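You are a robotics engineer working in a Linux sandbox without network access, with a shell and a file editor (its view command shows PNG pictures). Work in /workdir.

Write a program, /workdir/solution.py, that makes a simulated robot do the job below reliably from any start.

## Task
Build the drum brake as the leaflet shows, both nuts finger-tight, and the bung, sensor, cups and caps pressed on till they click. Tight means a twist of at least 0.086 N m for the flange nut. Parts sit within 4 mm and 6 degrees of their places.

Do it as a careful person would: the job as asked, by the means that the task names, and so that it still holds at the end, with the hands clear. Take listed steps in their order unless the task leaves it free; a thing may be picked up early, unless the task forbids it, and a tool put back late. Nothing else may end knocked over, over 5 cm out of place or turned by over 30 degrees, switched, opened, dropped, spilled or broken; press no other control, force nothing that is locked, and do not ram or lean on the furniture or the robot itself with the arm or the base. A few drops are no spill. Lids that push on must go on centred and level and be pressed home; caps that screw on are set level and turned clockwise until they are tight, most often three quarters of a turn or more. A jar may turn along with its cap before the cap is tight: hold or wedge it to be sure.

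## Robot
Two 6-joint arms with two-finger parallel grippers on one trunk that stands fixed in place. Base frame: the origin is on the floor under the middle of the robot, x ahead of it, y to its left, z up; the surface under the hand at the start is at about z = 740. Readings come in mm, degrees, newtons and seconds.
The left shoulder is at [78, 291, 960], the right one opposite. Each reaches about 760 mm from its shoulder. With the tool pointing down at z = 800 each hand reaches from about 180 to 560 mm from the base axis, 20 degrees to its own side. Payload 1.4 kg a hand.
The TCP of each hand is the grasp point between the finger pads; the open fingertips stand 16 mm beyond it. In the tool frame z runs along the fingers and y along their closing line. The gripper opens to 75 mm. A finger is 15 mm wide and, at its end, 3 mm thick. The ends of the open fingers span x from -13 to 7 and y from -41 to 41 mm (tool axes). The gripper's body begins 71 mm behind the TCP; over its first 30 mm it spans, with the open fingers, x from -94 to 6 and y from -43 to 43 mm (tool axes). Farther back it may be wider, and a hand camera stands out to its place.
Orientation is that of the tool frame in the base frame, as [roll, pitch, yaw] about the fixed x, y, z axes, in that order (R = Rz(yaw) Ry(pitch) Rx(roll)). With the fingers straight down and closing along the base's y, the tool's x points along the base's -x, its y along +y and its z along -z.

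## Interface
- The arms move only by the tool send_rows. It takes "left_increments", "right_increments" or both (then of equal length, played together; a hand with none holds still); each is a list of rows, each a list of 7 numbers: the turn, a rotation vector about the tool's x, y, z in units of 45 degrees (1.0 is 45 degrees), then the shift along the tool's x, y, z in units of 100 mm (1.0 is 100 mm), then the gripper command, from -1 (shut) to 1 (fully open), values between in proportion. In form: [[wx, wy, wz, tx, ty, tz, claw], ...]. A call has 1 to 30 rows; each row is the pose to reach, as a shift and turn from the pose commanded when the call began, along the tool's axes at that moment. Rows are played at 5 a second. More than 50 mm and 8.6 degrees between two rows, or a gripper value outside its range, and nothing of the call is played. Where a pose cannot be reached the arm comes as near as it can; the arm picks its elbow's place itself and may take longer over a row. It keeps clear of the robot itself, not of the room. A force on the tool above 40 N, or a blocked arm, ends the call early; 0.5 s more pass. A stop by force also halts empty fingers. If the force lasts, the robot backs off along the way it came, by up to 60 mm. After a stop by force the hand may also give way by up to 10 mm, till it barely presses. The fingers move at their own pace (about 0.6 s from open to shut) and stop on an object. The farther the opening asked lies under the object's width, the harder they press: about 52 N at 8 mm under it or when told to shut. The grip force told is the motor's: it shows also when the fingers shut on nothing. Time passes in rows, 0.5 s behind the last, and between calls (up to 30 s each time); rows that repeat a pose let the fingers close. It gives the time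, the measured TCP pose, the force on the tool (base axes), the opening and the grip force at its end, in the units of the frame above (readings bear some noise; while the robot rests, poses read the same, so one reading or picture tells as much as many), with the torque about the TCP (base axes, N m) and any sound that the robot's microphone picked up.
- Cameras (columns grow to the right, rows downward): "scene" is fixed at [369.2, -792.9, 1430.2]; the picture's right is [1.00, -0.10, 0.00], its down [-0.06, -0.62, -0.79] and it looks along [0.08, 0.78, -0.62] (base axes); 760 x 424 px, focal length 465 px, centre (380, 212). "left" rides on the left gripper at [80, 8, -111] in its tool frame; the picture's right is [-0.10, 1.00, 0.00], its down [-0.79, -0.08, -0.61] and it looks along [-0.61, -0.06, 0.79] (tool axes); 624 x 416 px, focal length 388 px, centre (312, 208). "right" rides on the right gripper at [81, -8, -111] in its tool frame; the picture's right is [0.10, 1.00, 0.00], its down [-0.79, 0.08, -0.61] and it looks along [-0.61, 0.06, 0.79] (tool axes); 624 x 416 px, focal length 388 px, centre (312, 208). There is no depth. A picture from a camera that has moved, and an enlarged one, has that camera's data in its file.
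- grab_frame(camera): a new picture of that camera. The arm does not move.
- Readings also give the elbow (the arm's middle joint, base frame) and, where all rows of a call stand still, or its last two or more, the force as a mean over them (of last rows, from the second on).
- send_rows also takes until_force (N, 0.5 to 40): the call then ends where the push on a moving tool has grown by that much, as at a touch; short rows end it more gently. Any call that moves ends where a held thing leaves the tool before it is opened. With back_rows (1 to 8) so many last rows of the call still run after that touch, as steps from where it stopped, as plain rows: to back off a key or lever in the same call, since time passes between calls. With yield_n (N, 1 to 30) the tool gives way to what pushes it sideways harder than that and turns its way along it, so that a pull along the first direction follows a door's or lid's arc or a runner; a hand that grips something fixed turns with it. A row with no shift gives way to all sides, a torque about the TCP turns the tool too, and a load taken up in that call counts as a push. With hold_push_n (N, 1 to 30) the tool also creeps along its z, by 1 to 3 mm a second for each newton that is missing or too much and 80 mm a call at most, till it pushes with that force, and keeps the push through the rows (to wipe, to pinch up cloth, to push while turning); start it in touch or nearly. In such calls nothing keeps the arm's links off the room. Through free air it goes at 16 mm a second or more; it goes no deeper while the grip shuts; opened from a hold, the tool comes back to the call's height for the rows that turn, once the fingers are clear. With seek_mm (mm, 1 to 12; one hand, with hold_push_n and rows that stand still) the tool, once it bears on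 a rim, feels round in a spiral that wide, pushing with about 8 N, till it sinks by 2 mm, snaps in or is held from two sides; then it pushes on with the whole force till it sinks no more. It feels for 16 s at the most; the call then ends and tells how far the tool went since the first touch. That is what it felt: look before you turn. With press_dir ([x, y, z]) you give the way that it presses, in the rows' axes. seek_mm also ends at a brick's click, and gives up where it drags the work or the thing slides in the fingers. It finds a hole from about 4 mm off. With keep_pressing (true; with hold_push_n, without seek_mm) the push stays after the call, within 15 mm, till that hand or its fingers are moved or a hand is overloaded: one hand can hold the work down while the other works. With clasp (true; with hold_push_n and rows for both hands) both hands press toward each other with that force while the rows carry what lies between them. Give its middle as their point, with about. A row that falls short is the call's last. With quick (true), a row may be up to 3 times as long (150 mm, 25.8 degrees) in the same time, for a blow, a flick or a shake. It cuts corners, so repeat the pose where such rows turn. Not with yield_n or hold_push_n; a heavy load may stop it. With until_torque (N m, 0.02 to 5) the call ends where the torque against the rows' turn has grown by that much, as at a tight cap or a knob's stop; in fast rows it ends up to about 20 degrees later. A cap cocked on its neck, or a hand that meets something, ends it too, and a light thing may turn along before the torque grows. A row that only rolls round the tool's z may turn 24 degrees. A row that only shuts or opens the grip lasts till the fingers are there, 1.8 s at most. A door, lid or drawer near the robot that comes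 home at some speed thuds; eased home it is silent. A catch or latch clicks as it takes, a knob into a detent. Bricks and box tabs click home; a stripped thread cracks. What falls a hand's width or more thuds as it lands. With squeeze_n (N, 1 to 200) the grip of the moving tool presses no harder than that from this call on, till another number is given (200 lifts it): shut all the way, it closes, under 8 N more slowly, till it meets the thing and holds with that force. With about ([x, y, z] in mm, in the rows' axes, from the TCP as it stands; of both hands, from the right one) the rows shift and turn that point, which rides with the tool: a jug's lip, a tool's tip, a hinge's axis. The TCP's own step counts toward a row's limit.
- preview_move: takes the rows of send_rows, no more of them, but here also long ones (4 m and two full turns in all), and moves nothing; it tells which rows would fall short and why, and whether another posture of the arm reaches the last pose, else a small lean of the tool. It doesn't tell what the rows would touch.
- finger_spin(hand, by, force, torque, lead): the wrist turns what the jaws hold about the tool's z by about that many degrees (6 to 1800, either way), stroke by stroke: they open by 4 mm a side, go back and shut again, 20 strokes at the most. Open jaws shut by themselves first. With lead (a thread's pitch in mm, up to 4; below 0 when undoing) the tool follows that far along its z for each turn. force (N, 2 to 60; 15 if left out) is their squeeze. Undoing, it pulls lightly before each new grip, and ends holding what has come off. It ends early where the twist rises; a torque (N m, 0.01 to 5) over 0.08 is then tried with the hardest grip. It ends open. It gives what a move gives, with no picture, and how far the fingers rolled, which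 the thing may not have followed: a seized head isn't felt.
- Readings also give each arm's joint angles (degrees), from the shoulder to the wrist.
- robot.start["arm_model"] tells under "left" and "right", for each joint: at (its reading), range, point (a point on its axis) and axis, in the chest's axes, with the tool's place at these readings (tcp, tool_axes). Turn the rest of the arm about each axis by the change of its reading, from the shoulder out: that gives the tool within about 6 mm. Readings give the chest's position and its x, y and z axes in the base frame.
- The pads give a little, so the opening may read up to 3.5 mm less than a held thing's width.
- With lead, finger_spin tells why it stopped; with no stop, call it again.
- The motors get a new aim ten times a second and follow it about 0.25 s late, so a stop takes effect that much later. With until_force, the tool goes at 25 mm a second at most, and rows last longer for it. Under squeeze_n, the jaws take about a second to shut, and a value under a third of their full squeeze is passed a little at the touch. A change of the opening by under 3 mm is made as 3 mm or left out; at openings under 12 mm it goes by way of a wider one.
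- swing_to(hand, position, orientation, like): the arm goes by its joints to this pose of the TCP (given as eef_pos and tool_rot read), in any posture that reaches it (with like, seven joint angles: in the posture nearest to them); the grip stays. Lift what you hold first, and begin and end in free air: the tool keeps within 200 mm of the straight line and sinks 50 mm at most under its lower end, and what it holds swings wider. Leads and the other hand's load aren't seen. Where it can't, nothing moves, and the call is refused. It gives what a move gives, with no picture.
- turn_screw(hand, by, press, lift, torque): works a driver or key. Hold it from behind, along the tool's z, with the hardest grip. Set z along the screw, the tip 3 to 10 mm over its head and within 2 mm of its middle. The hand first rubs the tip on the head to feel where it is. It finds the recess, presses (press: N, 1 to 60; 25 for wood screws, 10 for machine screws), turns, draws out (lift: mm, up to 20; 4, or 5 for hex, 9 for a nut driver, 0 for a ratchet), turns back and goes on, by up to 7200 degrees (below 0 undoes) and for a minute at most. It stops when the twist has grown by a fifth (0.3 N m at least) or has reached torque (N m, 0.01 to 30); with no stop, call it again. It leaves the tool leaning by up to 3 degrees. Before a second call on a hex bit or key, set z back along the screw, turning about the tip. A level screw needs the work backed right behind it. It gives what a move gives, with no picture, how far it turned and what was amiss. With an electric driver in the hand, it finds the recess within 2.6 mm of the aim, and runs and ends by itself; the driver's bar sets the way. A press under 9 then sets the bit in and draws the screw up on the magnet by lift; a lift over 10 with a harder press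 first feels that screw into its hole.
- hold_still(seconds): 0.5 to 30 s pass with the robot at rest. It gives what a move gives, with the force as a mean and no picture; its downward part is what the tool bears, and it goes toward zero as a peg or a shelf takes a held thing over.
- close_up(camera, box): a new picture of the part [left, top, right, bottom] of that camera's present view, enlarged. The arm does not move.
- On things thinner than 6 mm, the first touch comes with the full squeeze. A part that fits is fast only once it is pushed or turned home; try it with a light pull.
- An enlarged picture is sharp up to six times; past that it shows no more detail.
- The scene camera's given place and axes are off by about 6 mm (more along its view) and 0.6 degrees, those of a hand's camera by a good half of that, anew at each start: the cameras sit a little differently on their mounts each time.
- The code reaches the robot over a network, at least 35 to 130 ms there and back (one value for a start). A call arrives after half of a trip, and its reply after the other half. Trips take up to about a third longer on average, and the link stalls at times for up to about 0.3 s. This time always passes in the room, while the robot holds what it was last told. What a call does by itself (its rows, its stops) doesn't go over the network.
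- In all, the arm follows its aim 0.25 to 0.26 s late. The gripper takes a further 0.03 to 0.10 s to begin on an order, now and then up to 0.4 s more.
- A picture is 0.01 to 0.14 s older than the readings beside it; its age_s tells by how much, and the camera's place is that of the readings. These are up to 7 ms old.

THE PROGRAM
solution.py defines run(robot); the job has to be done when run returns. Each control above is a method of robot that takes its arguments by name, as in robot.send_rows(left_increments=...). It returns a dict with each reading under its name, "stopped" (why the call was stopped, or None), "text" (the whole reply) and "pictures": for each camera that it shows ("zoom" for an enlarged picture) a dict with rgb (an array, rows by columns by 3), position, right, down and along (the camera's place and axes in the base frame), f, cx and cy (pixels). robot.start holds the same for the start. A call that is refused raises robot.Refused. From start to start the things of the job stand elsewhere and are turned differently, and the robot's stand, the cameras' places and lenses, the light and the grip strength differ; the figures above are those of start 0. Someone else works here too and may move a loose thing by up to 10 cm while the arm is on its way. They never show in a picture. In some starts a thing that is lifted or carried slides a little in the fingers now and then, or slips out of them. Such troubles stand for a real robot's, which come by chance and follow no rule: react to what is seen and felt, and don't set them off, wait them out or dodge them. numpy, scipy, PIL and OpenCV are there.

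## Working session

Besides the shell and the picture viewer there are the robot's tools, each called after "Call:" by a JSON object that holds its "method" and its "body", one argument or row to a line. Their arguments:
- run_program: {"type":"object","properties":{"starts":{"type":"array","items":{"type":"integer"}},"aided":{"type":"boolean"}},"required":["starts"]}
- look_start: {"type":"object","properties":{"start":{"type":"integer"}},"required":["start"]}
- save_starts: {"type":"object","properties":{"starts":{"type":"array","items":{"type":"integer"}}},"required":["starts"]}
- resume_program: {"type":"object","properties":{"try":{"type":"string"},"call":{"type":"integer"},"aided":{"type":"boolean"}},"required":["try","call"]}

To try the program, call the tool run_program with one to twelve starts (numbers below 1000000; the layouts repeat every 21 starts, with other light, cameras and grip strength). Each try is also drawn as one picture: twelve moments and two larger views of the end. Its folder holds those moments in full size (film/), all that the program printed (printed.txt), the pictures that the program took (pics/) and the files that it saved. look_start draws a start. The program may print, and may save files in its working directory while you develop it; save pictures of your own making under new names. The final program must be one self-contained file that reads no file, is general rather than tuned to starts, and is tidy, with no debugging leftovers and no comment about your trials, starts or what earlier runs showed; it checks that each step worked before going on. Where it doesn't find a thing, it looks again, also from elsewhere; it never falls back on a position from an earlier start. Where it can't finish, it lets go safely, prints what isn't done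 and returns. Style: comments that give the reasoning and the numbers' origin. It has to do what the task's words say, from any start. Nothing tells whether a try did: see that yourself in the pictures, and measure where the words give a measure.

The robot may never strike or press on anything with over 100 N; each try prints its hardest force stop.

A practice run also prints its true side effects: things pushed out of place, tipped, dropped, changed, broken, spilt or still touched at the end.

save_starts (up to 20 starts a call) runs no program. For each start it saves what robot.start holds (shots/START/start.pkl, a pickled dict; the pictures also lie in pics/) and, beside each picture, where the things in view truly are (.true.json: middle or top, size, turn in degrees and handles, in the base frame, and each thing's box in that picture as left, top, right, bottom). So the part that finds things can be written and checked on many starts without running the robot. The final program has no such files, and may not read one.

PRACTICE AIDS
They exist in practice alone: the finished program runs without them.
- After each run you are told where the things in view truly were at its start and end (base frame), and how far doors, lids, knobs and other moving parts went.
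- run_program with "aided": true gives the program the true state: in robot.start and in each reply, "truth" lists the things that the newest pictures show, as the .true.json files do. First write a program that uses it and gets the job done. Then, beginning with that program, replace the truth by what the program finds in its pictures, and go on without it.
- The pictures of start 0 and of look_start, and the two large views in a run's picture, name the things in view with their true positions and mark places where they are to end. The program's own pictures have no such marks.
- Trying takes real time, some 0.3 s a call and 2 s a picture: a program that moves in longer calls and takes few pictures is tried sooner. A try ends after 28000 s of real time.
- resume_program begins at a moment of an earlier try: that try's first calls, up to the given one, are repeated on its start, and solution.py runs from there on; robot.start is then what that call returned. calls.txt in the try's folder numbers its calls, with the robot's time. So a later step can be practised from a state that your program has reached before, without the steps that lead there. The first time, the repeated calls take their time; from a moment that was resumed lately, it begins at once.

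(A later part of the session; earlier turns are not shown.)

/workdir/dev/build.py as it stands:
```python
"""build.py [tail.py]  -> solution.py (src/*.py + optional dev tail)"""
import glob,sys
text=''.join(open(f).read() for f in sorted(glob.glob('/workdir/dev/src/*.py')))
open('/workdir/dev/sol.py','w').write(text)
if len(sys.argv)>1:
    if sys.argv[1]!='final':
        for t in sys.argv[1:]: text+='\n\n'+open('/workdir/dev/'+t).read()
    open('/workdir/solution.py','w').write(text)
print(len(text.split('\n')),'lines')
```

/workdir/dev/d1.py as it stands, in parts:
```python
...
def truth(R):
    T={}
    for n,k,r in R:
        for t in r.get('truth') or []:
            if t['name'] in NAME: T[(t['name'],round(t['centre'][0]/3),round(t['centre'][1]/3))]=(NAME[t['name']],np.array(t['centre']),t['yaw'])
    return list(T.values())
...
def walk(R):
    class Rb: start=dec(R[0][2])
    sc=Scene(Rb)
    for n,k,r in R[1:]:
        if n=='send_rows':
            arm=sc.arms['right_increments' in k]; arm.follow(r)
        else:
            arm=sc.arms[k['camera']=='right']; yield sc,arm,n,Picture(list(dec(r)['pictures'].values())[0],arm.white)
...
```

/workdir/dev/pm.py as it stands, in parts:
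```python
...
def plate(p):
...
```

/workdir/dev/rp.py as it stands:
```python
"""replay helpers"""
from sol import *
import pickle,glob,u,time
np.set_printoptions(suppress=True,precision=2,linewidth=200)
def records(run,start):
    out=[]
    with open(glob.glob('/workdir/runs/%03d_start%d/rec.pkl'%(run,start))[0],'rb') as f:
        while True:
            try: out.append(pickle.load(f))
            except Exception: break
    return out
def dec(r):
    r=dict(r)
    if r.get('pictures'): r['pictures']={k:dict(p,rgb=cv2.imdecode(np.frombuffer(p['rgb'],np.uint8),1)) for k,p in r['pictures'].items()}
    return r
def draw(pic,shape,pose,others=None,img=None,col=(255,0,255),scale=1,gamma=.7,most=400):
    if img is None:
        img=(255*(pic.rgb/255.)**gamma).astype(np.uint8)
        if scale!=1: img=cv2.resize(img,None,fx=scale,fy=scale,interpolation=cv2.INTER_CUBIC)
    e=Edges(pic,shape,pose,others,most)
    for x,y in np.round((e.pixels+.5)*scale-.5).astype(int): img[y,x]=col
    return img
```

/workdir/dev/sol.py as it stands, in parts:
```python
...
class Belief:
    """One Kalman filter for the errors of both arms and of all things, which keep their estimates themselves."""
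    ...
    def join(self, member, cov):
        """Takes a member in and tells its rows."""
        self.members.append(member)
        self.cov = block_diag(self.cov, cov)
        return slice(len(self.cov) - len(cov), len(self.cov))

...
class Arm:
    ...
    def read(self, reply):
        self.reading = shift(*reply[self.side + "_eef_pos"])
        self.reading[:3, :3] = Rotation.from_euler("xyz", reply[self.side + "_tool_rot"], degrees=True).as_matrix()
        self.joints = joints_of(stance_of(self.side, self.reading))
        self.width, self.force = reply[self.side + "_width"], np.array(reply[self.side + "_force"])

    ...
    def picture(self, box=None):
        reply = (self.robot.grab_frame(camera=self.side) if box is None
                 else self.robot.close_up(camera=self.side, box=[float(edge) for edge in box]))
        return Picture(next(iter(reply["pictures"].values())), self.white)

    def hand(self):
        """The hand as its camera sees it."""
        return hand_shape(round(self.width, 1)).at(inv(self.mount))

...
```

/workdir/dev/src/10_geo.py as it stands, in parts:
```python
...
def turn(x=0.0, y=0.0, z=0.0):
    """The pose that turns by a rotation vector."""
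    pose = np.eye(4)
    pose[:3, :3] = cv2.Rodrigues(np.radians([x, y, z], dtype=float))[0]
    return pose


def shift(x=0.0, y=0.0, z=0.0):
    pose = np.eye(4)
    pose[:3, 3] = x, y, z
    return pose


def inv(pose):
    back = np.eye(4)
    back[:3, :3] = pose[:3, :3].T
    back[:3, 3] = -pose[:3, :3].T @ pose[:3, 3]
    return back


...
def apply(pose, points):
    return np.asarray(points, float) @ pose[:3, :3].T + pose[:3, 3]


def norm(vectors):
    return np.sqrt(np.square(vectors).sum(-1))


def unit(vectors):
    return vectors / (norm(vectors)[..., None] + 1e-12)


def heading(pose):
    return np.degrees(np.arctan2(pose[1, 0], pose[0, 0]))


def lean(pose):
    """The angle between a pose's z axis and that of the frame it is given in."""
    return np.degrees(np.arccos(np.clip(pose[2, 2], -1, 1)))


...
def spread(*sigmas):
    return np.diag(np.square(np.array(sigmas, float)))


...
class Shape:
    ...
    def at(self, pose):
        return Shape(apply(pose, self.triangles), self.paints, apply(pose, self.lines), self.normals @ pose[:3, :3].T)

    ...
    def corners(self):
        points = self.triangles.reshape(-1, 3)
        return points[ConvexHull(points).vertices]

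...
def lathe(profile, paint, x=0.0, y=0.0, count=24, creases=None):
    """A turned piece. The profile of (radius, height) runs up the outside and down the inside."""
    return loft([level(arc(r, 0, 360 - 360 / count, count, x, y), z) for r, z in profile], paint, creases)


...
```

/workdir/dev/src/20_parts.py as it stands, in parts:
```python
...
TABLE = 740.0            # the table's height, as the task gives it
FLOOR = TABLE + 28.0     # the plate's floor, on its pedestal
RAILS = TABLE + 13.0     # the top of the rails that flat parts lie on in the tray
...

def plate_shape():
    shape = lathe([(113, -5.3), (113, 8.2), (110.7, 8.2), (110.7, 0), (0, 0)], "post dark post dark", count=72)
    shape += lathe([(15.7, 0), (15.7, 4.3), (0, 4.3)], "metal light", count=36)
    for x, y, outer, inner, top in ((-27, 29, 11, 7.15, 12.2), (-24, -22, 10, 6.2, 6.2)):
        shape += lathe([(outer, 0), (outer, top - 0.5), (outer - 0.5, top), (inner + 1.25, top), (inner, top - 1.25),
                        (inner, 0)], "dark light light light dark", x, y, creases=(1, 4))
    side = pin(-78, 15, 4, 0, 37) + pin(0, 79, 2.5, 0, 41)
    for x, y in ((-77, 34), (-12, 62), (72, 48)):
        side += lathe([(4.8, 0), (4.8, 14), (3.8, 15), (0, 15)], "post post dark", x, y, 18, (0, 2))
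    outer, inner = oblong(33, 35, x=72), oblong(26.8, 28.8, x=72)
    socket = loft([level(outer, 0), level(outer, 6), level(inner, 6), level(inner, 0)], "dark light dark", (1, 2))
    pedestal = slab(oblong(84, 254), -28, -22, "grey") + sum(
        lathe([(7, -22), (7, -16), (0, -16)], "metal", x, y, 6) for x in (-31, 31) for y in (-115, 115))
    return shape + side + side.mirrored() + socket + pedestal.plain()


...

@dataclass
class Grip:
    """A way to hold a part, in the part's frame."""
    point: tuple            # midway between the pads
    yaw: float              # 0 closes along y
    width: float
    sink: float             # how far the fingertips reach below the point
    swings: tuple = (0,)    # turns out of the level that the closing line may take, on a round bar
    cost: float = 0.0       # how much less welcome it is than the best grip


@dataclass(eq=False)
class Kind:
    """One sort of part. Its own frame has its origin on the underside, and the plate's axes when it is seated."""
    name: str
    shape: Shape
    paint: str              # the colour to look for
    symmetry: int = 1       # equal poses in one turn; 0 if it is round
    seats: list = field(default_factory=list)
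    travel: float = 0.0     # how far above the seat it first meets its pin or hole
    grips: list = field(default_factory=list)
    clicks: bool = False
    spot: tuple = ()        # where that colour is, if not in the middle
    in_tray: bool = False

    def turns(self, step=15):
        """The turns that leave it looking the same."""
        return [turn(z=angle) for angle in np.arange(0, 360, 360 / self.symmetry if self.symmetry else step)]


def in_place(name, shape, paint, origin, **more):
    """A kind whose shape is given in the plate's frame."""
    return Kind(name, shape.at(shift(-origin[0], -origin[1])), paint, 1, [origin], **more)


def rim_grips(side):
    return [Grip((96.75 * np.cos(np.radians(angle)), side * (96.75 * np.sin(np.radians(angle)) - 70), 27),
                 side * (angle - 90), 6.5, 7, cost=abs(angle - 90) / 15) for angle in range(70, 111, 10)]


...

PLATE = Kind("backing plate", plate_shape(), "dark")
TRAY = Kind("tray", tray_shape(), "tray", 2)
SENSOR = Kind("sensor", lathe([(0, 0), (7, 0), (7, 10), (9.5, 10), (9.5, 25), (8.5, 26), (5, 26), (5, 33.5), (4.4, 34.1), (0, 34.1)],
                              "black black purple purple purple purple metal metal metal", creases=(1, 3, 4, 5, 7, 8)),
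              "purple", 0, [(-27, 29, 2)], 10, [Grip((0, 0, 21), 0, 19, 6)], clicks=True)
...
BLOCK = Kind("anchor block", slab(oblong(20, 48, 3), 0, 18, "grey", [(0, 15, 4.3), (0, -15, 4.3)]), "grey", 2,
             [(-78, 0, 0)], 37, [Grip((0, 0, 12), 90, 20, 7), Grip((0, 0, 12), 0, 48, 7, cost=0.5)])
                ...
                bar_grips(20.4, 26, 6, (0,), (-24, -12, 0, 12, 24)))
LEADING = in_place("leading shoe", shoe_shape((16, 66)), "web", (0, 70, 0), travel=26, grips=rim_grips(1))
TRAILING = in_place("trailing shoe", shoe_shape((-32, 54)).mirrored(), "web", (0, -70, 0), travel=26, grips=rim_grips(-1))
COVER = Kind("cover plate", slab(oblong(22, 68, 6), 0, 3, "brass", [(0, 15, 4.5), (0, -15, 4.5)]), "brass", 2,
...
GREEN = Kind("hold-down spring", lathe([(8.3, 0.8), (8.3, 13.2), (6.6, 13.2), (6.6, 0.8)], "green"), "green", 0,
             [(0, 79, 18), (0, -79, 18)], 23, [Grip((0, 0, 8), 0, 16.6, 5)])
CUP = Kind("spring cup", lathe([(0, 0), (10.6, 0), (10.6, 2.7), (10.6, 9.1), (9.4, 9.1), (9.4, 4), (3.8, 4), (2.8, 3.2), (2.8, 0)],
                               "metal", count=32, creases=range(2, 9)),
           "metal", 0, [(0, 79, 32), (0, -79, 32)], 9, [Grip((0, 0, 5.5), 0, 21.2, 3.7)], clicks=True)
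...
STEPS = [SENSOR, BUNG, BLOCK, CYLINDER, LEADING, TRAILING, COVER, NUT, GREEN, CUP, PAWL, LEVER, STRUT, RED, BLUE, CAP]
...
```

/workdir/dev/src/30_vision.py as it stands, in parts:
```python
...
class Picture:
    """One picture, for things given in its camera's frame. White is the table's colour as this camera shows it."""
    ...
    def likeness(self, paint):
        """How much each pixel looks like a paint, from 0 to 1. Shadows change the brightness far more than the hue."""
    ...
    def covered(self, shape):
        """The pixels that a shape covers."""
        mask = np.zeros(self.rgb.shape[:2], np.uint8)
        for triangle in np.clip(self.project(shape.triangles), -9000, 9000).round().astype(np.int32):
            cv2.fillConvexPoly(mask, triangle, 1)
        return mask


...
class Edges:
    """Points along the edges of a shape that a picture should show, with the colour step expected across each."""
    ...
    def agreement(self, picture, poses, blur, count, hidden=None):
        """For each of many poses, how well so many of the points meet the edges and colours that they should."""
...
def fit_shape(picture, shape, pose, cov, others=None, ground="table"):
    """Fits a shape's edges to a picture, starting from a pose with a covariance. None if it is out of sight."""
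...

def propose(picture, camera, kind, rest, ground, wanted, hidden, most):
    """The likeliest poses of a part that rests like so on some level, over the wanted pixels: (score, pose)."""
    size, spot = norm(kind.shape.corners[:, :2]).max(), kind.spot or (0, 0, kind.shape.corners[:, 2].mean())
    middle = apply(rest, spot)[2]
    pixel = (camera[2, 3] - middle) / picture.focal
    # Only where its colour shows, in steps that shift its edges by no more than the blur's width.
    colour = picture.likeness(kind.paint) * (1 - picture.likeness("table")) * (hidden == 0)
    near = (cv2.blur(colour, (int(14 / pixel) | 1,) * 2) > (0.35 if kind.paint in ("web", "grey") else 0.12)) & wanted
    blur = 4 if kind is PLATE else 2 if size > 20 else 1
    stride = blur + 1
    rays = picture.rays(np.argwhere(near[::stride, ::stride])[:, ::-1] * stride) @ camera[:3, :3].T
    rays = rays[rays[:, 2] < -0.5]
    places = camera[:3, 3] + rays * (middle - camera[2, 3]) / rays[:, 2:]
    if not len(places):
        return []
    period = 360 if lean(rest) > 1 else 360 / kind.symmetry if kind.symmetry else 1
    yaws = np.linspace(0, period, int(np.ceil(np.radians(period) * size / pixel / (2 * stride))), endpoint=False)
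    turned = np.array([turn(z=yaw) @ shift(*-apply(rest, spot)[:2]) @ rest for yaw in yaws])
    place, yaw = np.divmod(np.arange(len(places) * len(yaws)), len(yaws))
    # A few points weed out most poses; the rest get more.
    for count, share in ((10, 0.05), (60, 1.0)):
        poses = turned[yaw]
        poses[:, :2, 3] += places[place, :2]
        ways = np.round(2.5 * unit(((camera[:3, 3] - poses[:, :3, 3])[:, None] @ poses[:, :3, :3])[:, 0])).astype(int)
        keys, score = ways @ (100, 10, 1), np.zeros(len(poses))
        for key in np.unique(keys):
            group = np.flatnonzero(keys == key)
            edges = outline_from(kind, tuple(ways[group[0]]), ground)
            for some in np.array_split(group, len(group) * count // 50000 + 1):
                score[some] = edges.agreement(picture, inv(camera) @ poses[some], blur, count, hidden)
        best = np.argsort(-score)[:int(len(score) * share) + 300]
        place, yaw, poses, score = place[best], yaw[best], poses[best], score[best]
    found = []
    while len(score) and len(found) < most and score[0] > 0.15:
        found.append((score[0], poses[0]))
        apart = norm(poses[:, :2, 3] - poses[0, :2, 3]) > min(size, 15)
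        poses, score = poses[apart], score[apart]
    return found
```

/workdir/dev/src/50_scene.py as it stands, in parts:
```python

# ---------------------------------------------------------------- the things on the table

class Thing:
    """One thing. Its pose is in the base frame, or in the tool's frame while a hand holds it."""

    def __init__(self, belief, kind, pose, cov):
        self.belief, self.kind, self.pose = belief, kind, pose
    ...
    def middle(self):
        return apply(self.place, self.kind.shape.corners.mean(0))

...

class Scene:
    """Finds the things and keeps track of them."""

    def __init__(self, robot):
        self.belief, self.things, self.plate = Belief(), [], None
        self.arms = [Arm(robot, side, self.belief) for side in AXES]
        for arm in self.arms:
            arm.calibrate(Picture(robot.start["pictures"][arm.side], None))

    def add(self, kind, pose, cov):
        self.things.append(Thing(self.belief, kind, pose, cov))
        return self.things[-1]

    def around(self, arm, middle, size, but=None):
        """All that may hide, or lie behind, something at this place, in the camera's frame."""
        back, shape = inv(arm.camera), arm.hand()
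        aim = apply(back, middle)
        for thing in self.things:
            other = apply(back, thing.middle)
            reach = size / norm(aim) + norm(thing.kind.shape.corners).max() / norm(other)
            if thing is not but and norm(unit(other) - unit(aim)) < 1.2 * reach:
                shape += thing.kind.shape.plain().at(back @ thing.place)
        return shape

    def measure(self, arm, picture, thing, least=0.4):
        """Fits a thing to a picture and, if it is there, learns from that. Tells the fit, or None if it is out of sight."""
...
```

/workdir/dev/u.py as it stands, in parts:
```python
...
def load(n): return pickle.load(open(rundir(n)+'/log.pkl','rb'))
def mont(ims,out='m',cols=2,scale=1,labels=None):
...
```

View /workdir/v/b.png

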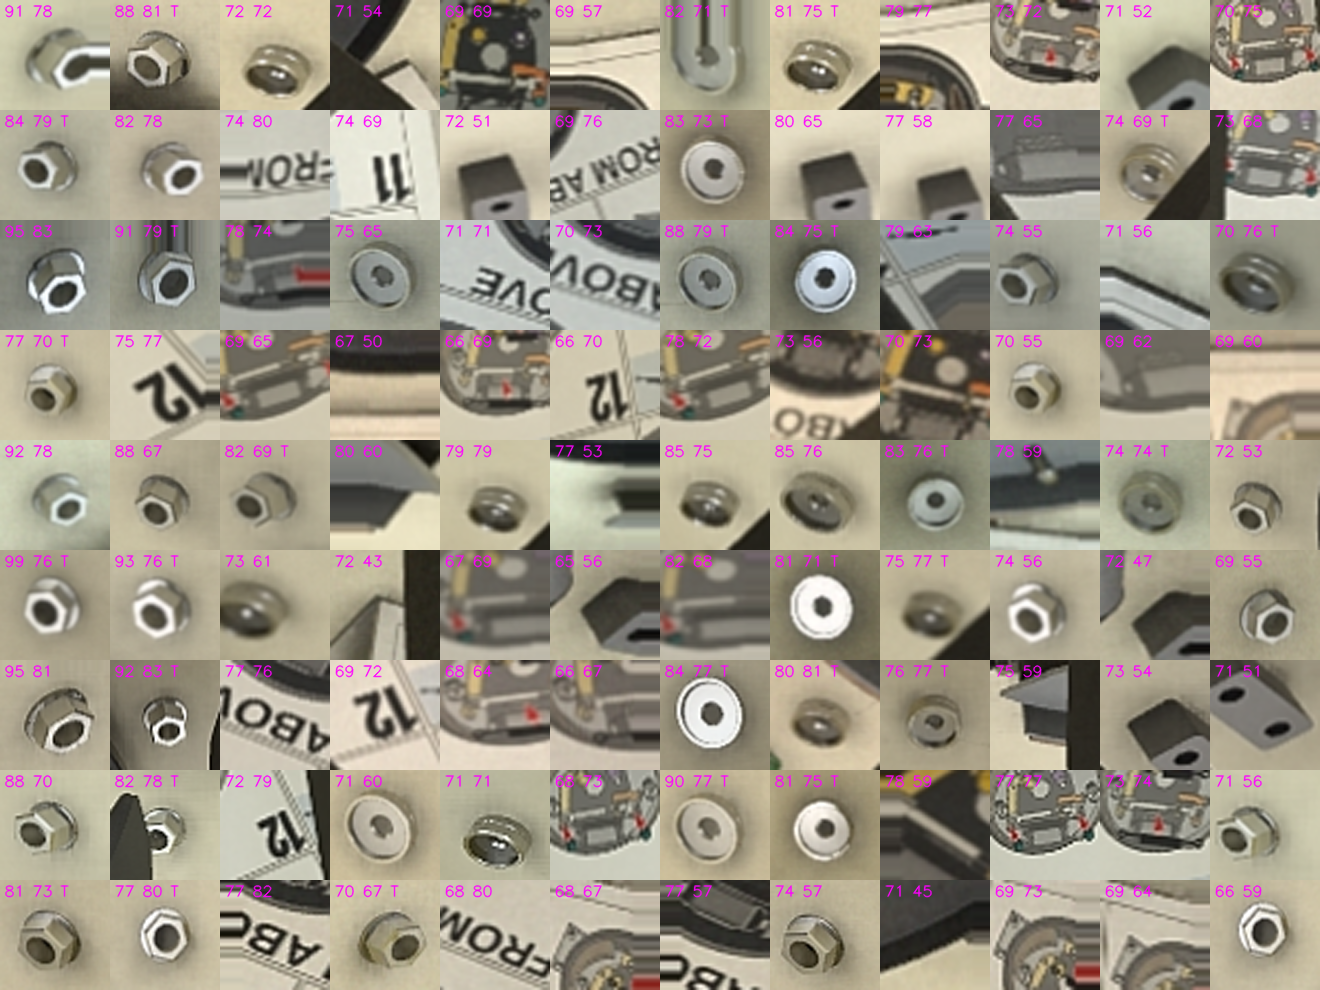

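View /workdir/v/a.png

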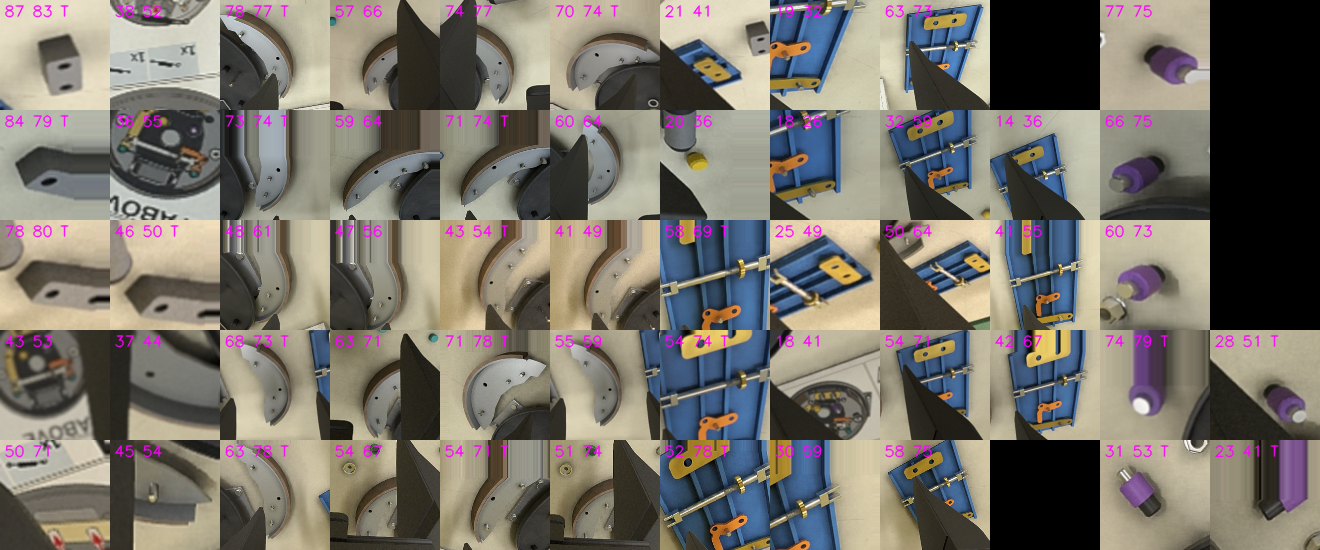

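```bash
cd /workdir/dev; python3 - <<'E'
from d1 import *
import json
for s in range(11):
    R=records(11,s); seen={}
    for n,k,r in R:
        for t in r.get('truth') or []:
            if t['name'] in('wheel speed sensor','anchor block'): seen[t['name']]=t
    print(s,[(t['name'][:6],t['centre'],t['size'],t['yaw']) for t in seen.values()])
print(list(seen.values())[0])
ims=[]
for s,idx in((10,(3,4,13)),(5,(4,5,6)),(3,(0,1,10))):
    P=[list(dec(r)['pictures'].values())[0]['rgb'] for n,k,r in records(11,s) if n=='grab_frame']
    ims+=[P[i] for i in idx]
u.mont(ims,'a',3,.75)
E
```

```text
0 [('anchor', [400.0, 244.0, 749.0], [48.0, 20.0, 18.0], -72.0)]
1 [('anchor', [471.0, 382.0, 749.0], [48.0, 20.0, 18.0], -110.0)]
2 [('anchor', [413.0, 352.0, 749.0], [48.0, 20.0, 18.0], -61.0)]
3 [('anchor', [333.0, 346.0, 749.0], [48.0, 20.0, 18.0], -57.0)]
4 [('anchor', [419.0, 331.0, 749.0], [48.0, 20.0, 18.0], -88.0)]
5 [('anchor', [374.0, 301.0, 749.0], [48.0, 20.0, 18.0], -60.0), ('wheel ', [408.0, -17.0, 757.0], [19.0, 19.0, 35.0], -66.0)]
6 [('anchor', [433.0, 227.0, 749.0], [48.0, 20.0, 18.0], -75.0)]
7 [('anchor', [337.0, 319.0, 749.0], [48.0, 20.0, 18.0], -79.0)]
8 [('anchor', [323.0, 289.0, 749.0], [48.0, 20.0, 18.0], -83.0)]
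9 [('anchor', [386.0, 353.0, 749.0], [48.0, 20.0, 18.0], -104.0)]
10 [('anchor', [398.0, 355.0, 749.0], [48.0, 20.0, 18.0], -57.0), ('wheel ', [376.0, 61.0, 749.0], [19.0, 19.0, 35.0], -96.0)]
{'name': 'anchor block', 'centre': [398.0, 355.0, 749.0], 'size': [48.0, 20.0, 18.0], 'yaw': -57.0, 'tilt': 0, 'foot_top_z': [740.0, 758.0]}
```

View /workdir/v/a.png

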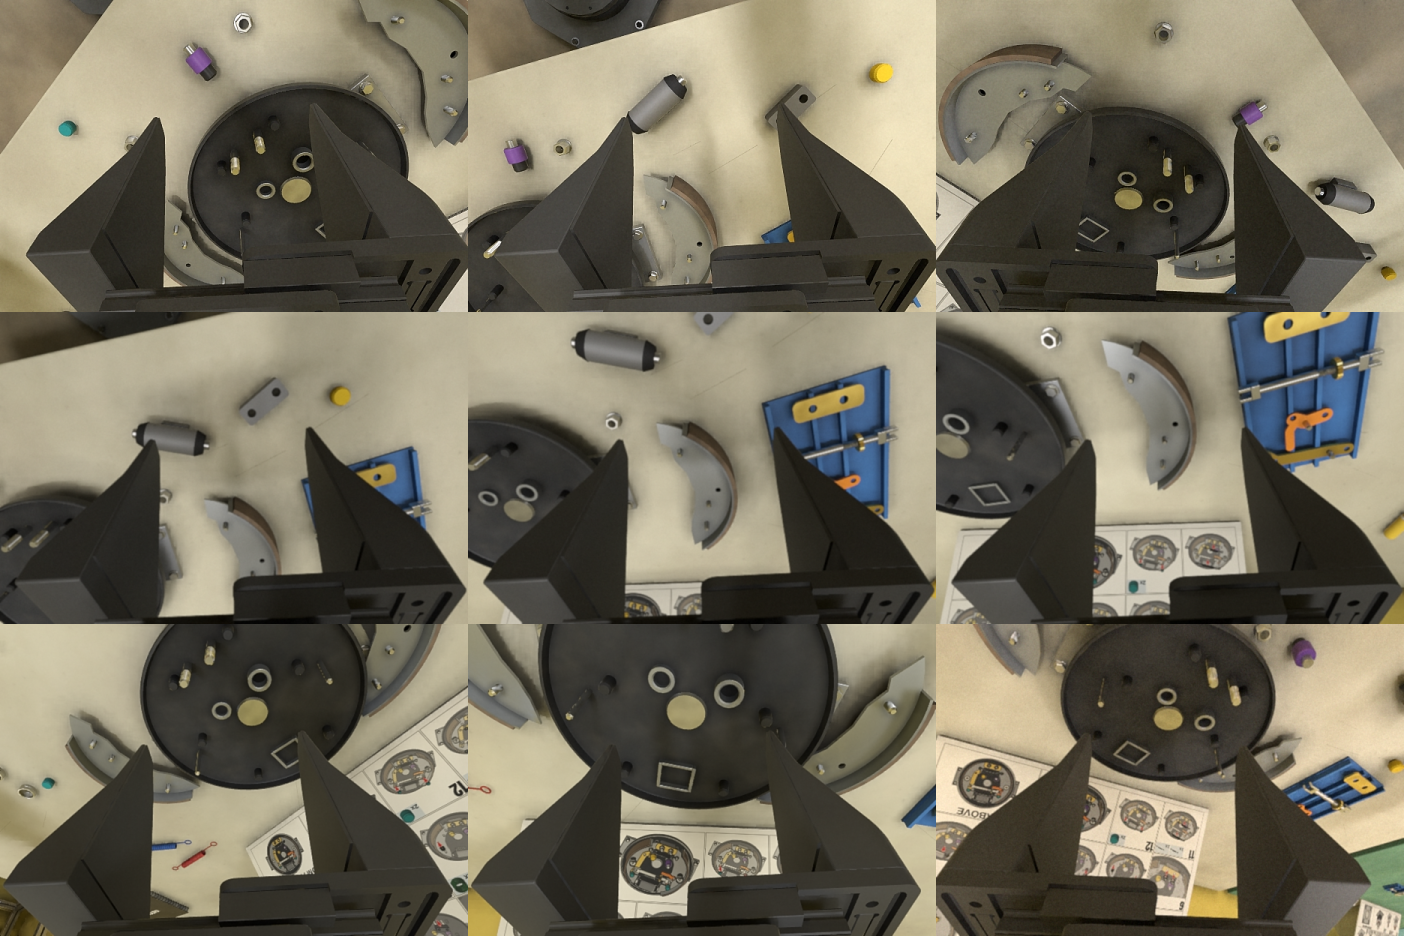

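```bash
cd /workdir; python3 - <<'E'
import json,glob,collections
for s in range(20):
    seen={}
    for f in glob.glob('shots/%d/pics/*.true.json'%s):
        d=json.load(open(f)); d=d if isinstance(d,list) else d.get('things',d)
        for t in d: seen[(t['name'],tuple(t.get('centre',())))]=t
    names=collections.Counter(k[0] for k in seen)
    print(s,len(seen),[(t['name'],t.get('tilt'),t.get('centre')) for t in seen.values() if t.get('tilt',0)>3],'sensor' if 'wheel speed sensor' in names else '-','bung' if 'yellow inspection bung' in names else '-')
E
cd dev; python3 - <<'E'
from rp import *
import json
ims=[]
for s in range(20):
    st=pickle.load(open('/workdir/shots/%d/start.pkl'%s,'rb'))
    best=None
    for c,d in st['pictures'].items():
        p=Picture(d,None); im=p.rgb.astype(float)
        m=(im[...,2]>1.25*im[...,1]+8)&(im[...,0]>1.15*im[...,1]+5)
        n,l,stt,cen=cv2.connectedComponentsWithStats(m.astype(np.uint8))
        if n>1:
            i=1+np.argmax(stt[1:,4])
            if best is None or stt[i,4]>best[0]: best=(stt[i,4],cv2.getRectSubPix(p.rgb,(60,60),tuple(map(float,cen[i]))))
    ims.append(best[1] if best else np.zeros((60,60,3),np.uint8))
u.mont(ims,'a',10,2.2,list(range(20)))
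E
```

```text
0 16 [] - -
1 16 [] - -
2 16 [] - -
3 16 [] - -
4 16 [] - -
5 16 [] - -
6 16 [] - -
7 16 [] - -
8 16 [] - -
9 16 [] - -
10 16 [] - -
11 16 [] - -
12 16 [] - -
13 16 [] - -
14 16 [] - -
15 16 [] - -
16 16 [] - -
17 16 [] - -
18 16 [] - -
19 16 [] - -
```

View /workdir/v/a.png

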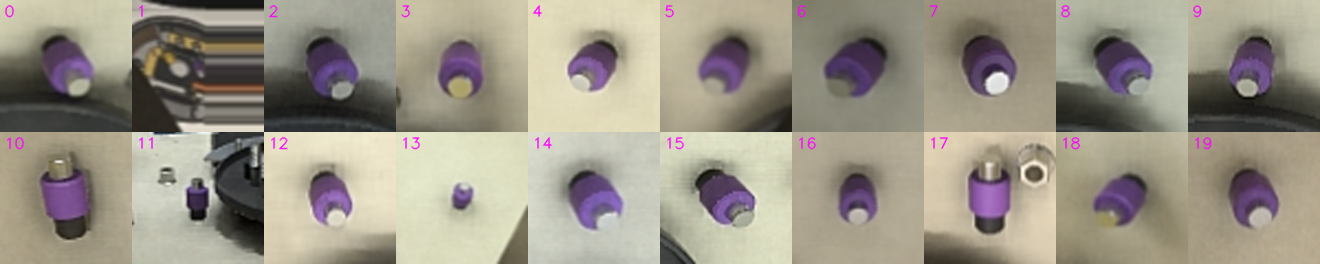

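```bash
cd /workdir/dev
python3 - <<'E'
p='src/30_vision.py'; s=open(p).read()
a=s.index('def propose('); b=s.index('    turned = np.array([turn(z=yaw)')
s=s[:a]+'''def propose(picture, camera, kind, rest, ground, wanted, hidden, most):
    """The likeliest poses of a part that rests like so on some level, over the wanted pixels."""
    spot = apply(rest, kind.spot or (0, 0, kind.shape.corners[:, 2].mean()))
    size = norm((apply(rest, kind.shape.corners) - spot)[:, :2]).max()
    pixel = (camera[2, 3] - spot[2]) / picture.focal
    # The steps shift its edges by no more than the blur's width.
    blur = 4 if kind is PLATE else 2 if size > 20 else 1
    stride = blur + 1
    period = 360 if lean(rest) % 180 > 1 else 360 / kind.symmetry if kind.symmetry else 1
    yaws = np.linspace(0, period, int(np.ceil(np.radians(period) * size / pixel / (2 * stride))), endpoint=False)
    # Only the places where its colour shows best are tried.
    colour = picture.likeness(kind.paint) * (1 - picture.likeness("table")) * (hidden == 0)
    colour = (cv2.blur(colour, (int(14 / pixel) | 1,) * 2) * wanted)[::stride, ::stride]
    pixels = np.argwhere(colour > 0.04)[np.argsort(-colour[colour > 0.04])][:120000 // len(yaws), ::-1] * stride
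    rays = picture.rays(pixels) @ camera[:3, :3].T
    places = camera[:3, 3] + rays * (spot[2] - camera[2, 3]) / rays[:, 2:]
    if not len(places):
        return []
'''+s[b:]
s=s.replace("shift(*-apply(rest, spot)[:2])","shift(*-spot[:2])").replace("found.append((score[0], poses[0]))","found.append(poses[0])")
s=s.replace("        apart = norm(poses[:, :2, 3] - poses[0, :2, 3]) > min(size, 15)\n        poses, score = poses[apart], score[apart]","        apart = norm(places[place, :2] - places[place[0], :2]) > min(size, 15)\n        place, poses, score = place[apart], poses[apart], score[apart]")
open(p,'w').write(s)
p='src/20_parts.py'; s=open(p).read()
s=s.replace('''    in_tray: bool = False

''','''    in_tray: bool = False

    @cached_property
    def middle(self):
        return (self.shape.corners.min(0) + self.shape.corners.max(0)) / 2

    @cached_property
    def size(self):
        return norm(self.shape.corners - self.middle).max()

    def rest(self, tipped, height):
        """Its pose on a level when it is tipped over by this angle."""
        return shift(z=height - apply(turn(y=tipped), self.shape.corners)[:, 2].min()) @ turn(y=tipped)

''')
s=s.replace('''"web", (0, 70, 0), travel=26, grips=rim_grips(1))''','''"brown", (0, 70, 0), travel=26, grips=rim_grips(1),
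                   spot=(0, 28, 30))''').replace('''"web", (0, -70, 0), travel=26, grips=rim_grips(-1))''','''"brown", (0, -70, 0), travel=26,
                    grips=rim_grips(-1), spot=(0, -28, 30))''')
open(p,'w').write(s)
p='src/50_scene.py'; s=open(p).read()
s=s.replace("return apply(self.place, self.kind.shape.corners.mean(0))","return apply(self.place, self.kind.middle)")
s=s.replace("reach = size / norm(aim) + norm(thing.kind.shape.corners).max() / norm(other)","reach = size / norm(aim) + thing.kind.size / norm(other)")
s=s.replace('''class Scene:
''','''@dataclass
class Sighting:
    kind: Kind
    place: np.ndarray
    score: float
    view: int     # tells the pictures apart

    @property
    def middle(self):
        return apply(self.place, self.kind.middle)


class Scene:
''')
s+='''
    def find_plate(self, arm, picture):
        """Looks for the round plate, then for its turn. It stands level at a known height."""
        hidden = picture.covered(arm.hand())
        wanted = (hidden == 0) & (self.on_table(arm, picture)[..., 0] > NEAR_EDGE)
        for place in propose(picture, arm.camera, PLATE, shift(z=FLOOR), "table", wanted, hidden, 1):
            fits = [fit_shape(picture, PLATE.shape, inv(arm.camera) @ shift(*place[:3, 3]) @ turn(z=yaw),
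                              spread(4, 4, 8, 2.5, 2.5, 8), arm.hand()) for yaw in range(0, 360, 20)]
            fit = max(filter(None, fits), key=lambda fit: fit.quality, default=None)
            if fit and fit.quality > 0.45:
                place = arm.camera @ fit.pose
                self.plate = self.add(PLATE, shift(*place[:2, 3], FLOOR) @ turn(z=heading(place)), spread(20, 20, 0.3, 0.05, 0.05, 4))

    def on_table(self, arm, picture):
        """Where each pixel's ray meets the table; nowhere, if it is too flat."""
        rays = unit(picture.rays(np.dstack(np.meshgrid(*map(np.arange, picture.size))))) @ arm.camera[:3, :3].T
        return np.where(rays[..., 2:] < -0.45, arm.camera[:3, 3] + rays * (TABLE - arm.camera[2, 3]) / rays[..., 2:], -np.inf)

    def search(self, arm, picture, wishes):
        """Sightings of parts, for wishes of (kind, angle it is tipped by, ground it lies on)."""
        camera, sightings = arm.camera, []
        hidden = cv2.dilate(picture.covered(arm.hand()), np.ones((5, 5), np.uint8))
        points = self.on_table(arm, picture)
        wanted = (points[..., 0] > NEAR_EDGE) & (hidden + picture.covered(PLATE.shape.at(inv(camera) @ self.plate.pose)) == 0)
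        # The leaflet stands behind the plate and shows all parts, but none in strong colours at its true size.
        behind = (points[..., 0] > self.plate.pose[0, 3] + LEAFLET) & (np.abs(points[..., 1] - self.plate.pose[1, 3]) < 330)
        for kind, tipped, ground in wishes:
            rest = kind.rest(tipped, RAILS if ground == "tray" else TABLE)
            allowed = wanted & ~behind if kind.paint in ("metal", "grey", "brown") else wanted
            for place in propose(picture, camera, kind, rest, ground, allowed, hidden, len(kind.seats) + 1 + (kind.paint == "metal")):
                others = self.around(arm, apply(place, kind.middle), kind.size, *[t for t in self.things if t is not self.plate])
                fit = fit_shape(picture, kind.shape, inv(camera) @ place, spread(1, 1, 1.5, 0.7, 0.7, 1.5), others, ground)
                edges = fit and Edges(picture, kind.shape, fit.pose, others, 200, ground)
                if edges and len(edges) > 12:
                    found = camera @ fit.pose @ inv(rest)
                    sightings.append(Sighting(kind, shift(*found[:2, 3]) @ turn(z=heading(found)) @ rest,
                                              edges.agreement(picture, fit.pose[None], 1.0, 200)[0], self.views))
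        self.views += 1
        return sightings


def choose(sightings, counts):
    """The best sightings that don't get in each other's way, so many of each kind at most."""
    def worth(one):
        """A true thing shows at the same place from elsewhere, too."""
        again = [other.score for other in sightings
                 if other.kind is one.kind and other.view != one.view and norm(other.middle - one.middle) < 12]
        return one.score + 0.15 * max(again, default=0)

    chosen = []
    for one in sorted(sightings, key=worth, reverse=True):
        rivals = [other for other in chosen if TRAY not in (one.kind, other.kind) and one.kind.in_tray == other.kind.in_tray]
        free = all(norm(other.middle - one.middle) > (12 if other.view == one.view else 20) and not
                   (one.kind.size > 60 < other.kind.size and one.kind.paint == other.kind.paint and norm(other.middle - one.middle) < 50)
                   for other in rivals)
        if free and one.score > 0.35 and sum(other.kind is one.kind for other in chosen) < counts.get(one.kind, 0):
            chosen.append(one)
    return chosen
'''
s=s.replace("def around(self, arm, middle, size, but=None):","def around(self, arm, middle, size, *but):").replace("if thing is not but and","if thing not in but and")
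s=s.replace("self.belief, self.things, self.plate = Belief(), [], None","self.belief, self.things, self.plate, self.views = Belief(), [], None, 0")
s=s.replace('''# ---------------------------------------------------------------- the things on the table
''','''# ---------------------------------------------------------------- the things on the table

NEAR_EDGE = 270.0   # the table begins a little beyond this x
LEAFLET = 145.0     # the leaflet's foot is at least this far behind the plate's middle

''')
open(p,'w').write(s)
E
cat > d7.py <<'E'
from d1 import *
W=[(k,0,'tray' if k.in_tray else 'table') for k in STEPS+[TRAY]]+[(SENSOR,90,'table')]
for s in map(int,sys.argv[1:]):
    R=records(11,s); T=truth(R); C=[]; i=0; t0=time.time()
    for sc,arm,n,pic in walk(R):
        if n!='grab_frame': continue
        if sc.plate is None: sc.find_plate(arm,pic)
        sc.measure(arm,pic,sc.plate); i+=1
        if (i-1)%10 not in(3,4,5,6,7): continue
        C+=sc.search(arm,pic,W)
    cnt={k:max(len(k.seats),1) for k in STEPS+[TRAY]}
    ch=choose(C,cnt); more=choose(C,{k:v+1 for k,v in cnt.items()}); line=''
    def tag(x):
        d=[norm(x.middle[:2]-t[1][:2]) for t in T if t[0] is x.kind]
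        return '' if d and min(d)<25 else '?' if len(d)<cnt[x.kind] else '!'
    for k in cnt: line+=' |'+k.name[:5]+' '+' '.join('%d%s%s'%(100*x.score,tag(x),'L'*(lean(x.place)>45)) for x in ch if x.kind is k)+''.join('(%d)'%(100*x.score) for x in more if x.kind is k and not any(x is y for y in ch))+' MISSING'*(sum(x.kind is k for x in ch)<cnt[k])
    print(s,'%.0fs'%(time.time()-t0),line,flush=True)
    pickle.dump(([(x.kind.name,x.place,x.score) for x in ch],sc.plate.pose),open('/tmp/d7_%d.pkl'%s,'wb'))
E
python3 build.py; (OMP_NUM_THREADS=1 timeout 560 python3 d7.py 0 1 2 3 4 5 > /tmp/o1 2>&1 &  OMP_NUM_THREADS=1 timeout 560 python3 d7.py 6 7 8 9 10 >/tmp/o2 2>&1; wait); cat /tmp/o1 /tmp/o2
```

```text
1079 lines
Traceback (most recent call last):
  File "/workdir/dev/d7.py", line 8, in <module>
    sc.measure(arm,pic,sc.plate); i+=1
    ~~~~~~~~~~^^^^^^^^^^^^^^^^^^
  File "/workdir/dev/sol.py", line 993, in measure
    pose, size = inv(arm.camera) @ thing.place, norm(thing.kind.shape.corners - thing.kind.shape.corners.mean(0)).mean()
                                   ^^^^^^^^^^^
AttributeError: 'NoneType' object has no attribute 'place'
Traceback (most recent call last):
  File "/workdir/dev/d7.py", line 8, in <module>
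    sc.measure(arm,pic,sc.plate); i+=1
    ~~~~~~~~~~^^^^^^^^^^^^^^^^^^
  File "/workdir/dev/sol.py", line 993, in measure
    pose, size = inv(arm.camera) @ thing.place, norm(thing.kind.shape.corners - thing.kind.shape.corners.mean(0)).mean()
                                   ^^^^^^^^^^^
AttributeError: 'NoneType' object has no attribute 'place'
```

```bash
cd /workdir/dev; python3 - <<'E'
p='src/20_parts.py'; s=open(p).read()
s=s.replace('''def plate_shape():
    shape = lathe([(113, -5.3), (113, 8.2), (110.7, 8.2), (110.7, 0), (0, 0)], "post dark post dark", count=72)
    shape += lathe([(15.7, 0), (15.7, 4.3), (0, 4.3)], "metal light", count=36)
''','''def dish_shape():
    return (lathe([(113, -5.3), (113, 8.2), (110.7, 8.2), (110.7, 0), (0, 0)], "post dark post dark", count=72)
            + lathe([(15.7, 0), (15.7, 4.3), (0, 4.3)], "metal light", count=36))


def plate_shape():
    shape = dish_shape()
''')
s=s.replace('''PLATE = Kind(''','''DISH = Kind("plate's round outline", dish_shape(), "dark", 0)
PLATE = Kind(''')
open(p,'w').write(s)
p='src/30_vision.py'; s=open(p).read()
s=s.replace("4 if kind is PLATE","3 if kind is DISH"); open(p,'w').write(s)
p='src/50_scene.py'; s=open(p).read()
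s=s.replace("propose(picture, arm.camera, PLATE,","propose(picture, arm.camera, DISH,"); open(p,'w').write(s)
E
python3 build.py; (OMP_NUM_THREADS=1 timeout 560 python3 d7.py 0 1 2 3 4 5 > /tmp/o1 2>&1 &  OMP_NUM_THREADS=1 timeout 560 python3 d7.py 6 7 8 9 10 >/tmp/o2 2>&1; wait); cat /tmp/o1 /tmp/o2
```

```text
1084 lines
Traceback (most recent call last):
  File "/workdir/dev/d7.py", line 16, in <module>
    for k in cnt: line+=' |'+k.name[:5]+' '+' '.join('%d%s%s'%(100*x.score,tag(x),'L'*(lean(x.place)>45)) for x in ch if x.kind is k)+''.join('(%d)'%(100*x.score) for x in more if x.kind is k and not any(x is y for y in ch))+' MISSING'*(sum(x.kind is k for x in ch)<cnt[k])
                                            ~~~~~~~~^^^^^^^^^^^^^^^^^^^^^^^^^^^^^^^^^^^^^^^^^^^^^^^^^^^^^^^^^^^^^^^^^^^^^^^^^^^^^^^^^
  File "/workdir/dev/d7.py", line 16, in <genexpr>
    for k in cnt: line+=' |'+k.name[:5]+' '+' '.join('%d%s%s'%(100*x.score,tag(x),'L'*(lean(x.place)>45)) for x in ch if x.kind is k)+''.join('(%d)'%(100*x.score) for x in more if x.kind is k and not any(x is y for y in ch))+' MISSING'*(sum(x.kind is k for x in ch)<cnt[k])
                                                                                  ~~~^^~~~~~~~~~~~~~~~~~
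TypeError: can't multiply sequence by non-int of type 'numpy.bool'
Traceback (most recent call last):
  File "/workdir/dev/d7.py", line 16, in <module>
    for k in cnt: line+=' |'+k.name[:5]+' '+' '.join('%d%s%s'%(100*x.score,tag(x),'L'*(lean(x.place)>45)) for x in ch if x.kind is k)+''.join('(%d)'%(100*x.score) for x in more if x.kind is k and not any(x is y for y in ch))+' MISSING'*(sum(x.kind is k for x in ch)<cnt[k])
                                            ~~~~~~~~^^^^^^^^^^^^^^^^^^^^^^^^^^^^^^^^^^^^^^^^^^^^^^^^^^^^^^^^^^^^^^^^^^^^^^^^^^^^^^^^^
  File "/workdir/dev/d7.py", line 16, in <genexpr>
    for k in cnt: line+=' |'+k.name[:5]+' '+' '.join('%d%s%s'%(100*x.score,tag(x),'L'*(lean(x.place)>45)) for x in ch if x.kind is k)+''.join('(%d)'%(100*x.score) for x in more if x.kind is k and not any(x is y for y in ch))+' MISSING'*(sum(x.kind is k for x in ch)<cnt[k])
                                                                                  ~~~^^~~~~~~~~~~~~~~~~~
TypeError: can't multiply sequence by non-int of type 'numpy.bool'
```

```bash
cd /workdir/dev; sed -i "s/'L'\*(lean(x.place)>45)/'L'*int(lean(x.place)>45)/; s/' MISSING'\*(sum/' MISSING'*int(sum/" d7.py; (OMP_NUM_THREADS=1 timeout 560 python3 d7.py 0 1 2 3 4 5 > /tmp/o1 2>&1 &  OMP_NUM_THREADS=1 timeout 560 python3 d7.py 6 7 8 9 10 >/tmp/o2 2>&1; wait); cat /tmp/o1 /tmp/o2 | cut -c1-400
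```

```text
0 45s  |senso 59? |bung 90?(37) |ancho 74(40) |wheel 70(35) |leadi 72 |trail 72 |cover 87(51) |flang 92? 88(69) |hold- 82 76 |sprin 82 81(61) |pawl 70 |handb 49 |strut 52 |red s 68 |blue  68 |pivot 84 82(36) |tray 54?(50)
1 41s  |senso 77? |bung 85?(38) |ancho 80 |wheel 66(39) |leadi 77 |trail 72 |cover 80(39) |flang 84 82?(61) |hold- 89 88 |sprin 84 74(63) |pawl 70 |handb 66(53) |strut 53 |red s 74 |blue  62(38) |pivot 86 79? |tray 58?(49)
2 38s  |senso 66? |bung 88?(38) |ancho 63(41) |wheel 74 |leadi 76(35) |trail 73 |cover 76 |flang 92 91?(57) |hold- 79 73(65) |sprin 88 85(57) |pawl 68 |handb 53 |strut 53 |red s 75 |blue  71 |pivot 89 85?(48) |tray 40?
3 47s  |senso 59? |bung 67? |ancho 78 |wheel 63(50) |leadi 53 |trail 51(43) |cover 86 |flang 77 62?(62) |hold- 67 67 |sprin 62! 60!(61) |pawl 68 |handb 70 |strut 56 |red s 58 |blue  56(40) |pivot 68 68 |tray 49?(46)
4 44s  |senso 83?(70) |bung 80? |ancho 71 |wheel 73 |leadi 64 |trail 66 |cover 54 |flang 91? 82(60) |hold- 64 73(71) |sprin 83 75(65) |pawl 72 |handb 54 |strut 56(40) |red s 68 |blue  56(44) |pivot 84 78 |tray 55?(47)
5 43s  |senso 72(36) |bung 74(43) |ancho  MISSING |wheel 70 |leadi 69 |trail 67 |cover 57(37) |flang 99 92(62) |hold- 81 81 |sprin 80 72(59) |pawl 69 |handb 58 |strut 48 |red s 68 |blue  62 |pivot 87 82 |tray 48?(46)
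6 46s  |senso 79?(77) |bung 78? |ancho 83(45) |wheel 81(37) |leadi 65 |trail 69 |cover 51 |flang 90 89(65) |hold- 75 78 |sprin 90 86(60) |pawl 69 |handb 69 |strut 55 |red s 74 |blue  63 |pivot 82 79 |tray 39?
7 45s  |senso 81?(47) |bung 84? |ancho 89(37) |wheel 76(44) |leadi 79 |trail 70 |cover 57(45) |flang 97? 92(64) |hold- 82 76 |sprin 76 85(73) |pawl 70 |handb 56 |strut 53 |red s 75 |blue  72 |pivot 85 85(38) |tray 53?(51)
8 43s  |senso 71? |bung 78?(45) |ancho 90(67) |wheel 64(37) |leadi 70 |trail 68 |cover 53(44) |flang 103? 94(67) |hold- 88 74 |sprin 92 84(63) |pawl 70 |handb 57 |strut 50 |red s 73 |blue  89 |pivot 90 83?(38) |tray 53?(48)
9 43s  |senso 75? |bung 90?(47) |ancho 81(39) |wheel 78(35) |leadi 77 |trail 65 |cover 88 |flang 88? 82(59) |hold- 64 62 |sprin 91 81(61) |pawl 77 |handb 59 |strut 53 |red s 80 |blue  67(35) |pivot 89? 87 |tray 61?(54)
10 47s  |senso 44L |bung 87 |ancho 44(35) |wheel 69 |leadi 65 |trail 54 |cover 85 |flang 76 72(54) |hold-  MISSING |sprin 64! 59!(55) |pawl 69 |handb 70 |strut 49 |red s 69 |blue  75 |pivot 83? 76(38) |tray 50?(37)
```

```bash
cd /workdir/dev; cat > t.py <<'E'
from d1 import *
ims=[]
for s,idx,W in((5,(4,),[(BLOCK,0,'table')]),(10,(3,14,15),[(SENSOR,90,'table'),(GREEN,0,'table'),(CUP,0,'table')]),(3,(14,15),[(CUP,0,'table')])):
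    i=0
    for sc,arm,n,pic in walk(records(11,s)):
        if n!='grab_frame': continue
        if sc.plate is None: sc.find_plate(arm,pic)
        f=sc.measure(arm,pic,sc.plate)
        if i in idx:
            img=draw(pic,PLATE.shape,inv(arm.camera)@sc.plate.pose,arm.hand(),col=(0,255,255),gamma=1)
            for x in sc.search(arm,pic,W):
                print(s,i,x.kind.name,round(x.score,2),x.middle); draw(pic,x.kind.shape,inv(arm.camera)@x.place,img=img)
            ims.append(img)
            if s==5: print(pic.rgb[110:125:4,340:360:5].reshape(-1,3),pic.white,pic.likeness('grey')[110:125:4,340:360:5])
        i+=1
u.mont(ims,'a',2)
E
python3 t.py
```

```text
5 4 anchor block 0.3 [387.64 193.22 749.  ]
5 4 anchor block 0.3 [396.79 212.25 749.  ]
[[ 71  67  58]
 [114 113 109]
 [117 115 111]
 [115 113 110]
 [113 111 107]
 [112 110 106]
 [113 112 107]
 [117 115 112]
 [114 111 108]
 [112 112 107]
 [113 111 107]
 [114 113 109]
 [115 111 108]
 [115 113 109]
 [111 110 106]
 [113 112 108]] [179. 171. 147.] [[0.17 0.97 0.96 0.95]
 [0.98 0.98 0.96 0.94]
 [0.98 0.95 0.97 0.95]
 [0.98 0.97 0.97 0.95]]
10 3 sensor 0.45 [364.83  62.6  749.5 ]
10 3 sensor 0.15 [599.76 200.78 749.5 ]
10 3 spring cup 0.67 [370.93 114.16 744.55]
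10 3 spring cup 0.56 [455.76 -70.41 744.55]
10 3 spring cup 0.56 [604.03 201.82 744.55]
10 3 spring cup 0.54 [462.26 -92.69 744.55]
10 14 sensor 0.25 [370.18  61.31 749.5 ]
10 14 sensor 0.18 [362.37  50.86 749.5 ]
10 14 hold-down spring 0.57 [ 411.08 -164.56  746.2 ]
10 14 spring cup 0.65 [371.25 -52.83 744.55]
10 14 spring cup 0.58 [ 482.86 -363.15  744.55]
10 14 spring cup 0.54 [426.14  15.13 744.55]
10 14 spring cup 0.51 [ 410.99 -167.    744.55]
10 15 hold-down spring 0.63 [ 409.64 -164.5   746.2 ]
10 15 spring cup 0.73 [372.2  -52.5  744.55]
10 15 spring cup 0.65 [ 412.19 -167.65  744.55]
10 15 spring cup 0.54 [ 665.74 -432.49  744.55]
10 15 spring cup 0.57 [ 664.3  -451.2   744.55]
3 14 spring cup 0.59 [ 389.46 -281.89  744.55]
3 14 spring cup 0.68 [391.91  93.9  744.55]
3 14 spring cup 0.59 [330.51  -3.49 744.55]
3 14 spring cup 0.5 [418.72 111.95 744.55]
3 15 spring cup 0.6 [ 678.61 -425.72  744.55]
3 15 spring cup 0.59 [ 436.29 -284.98  744.55]
3 15 spring cup 0.58 [ 677.89 -439.52  744.55]
3 15 spring cup 0.55 [634.17 212.64 744.55]
```

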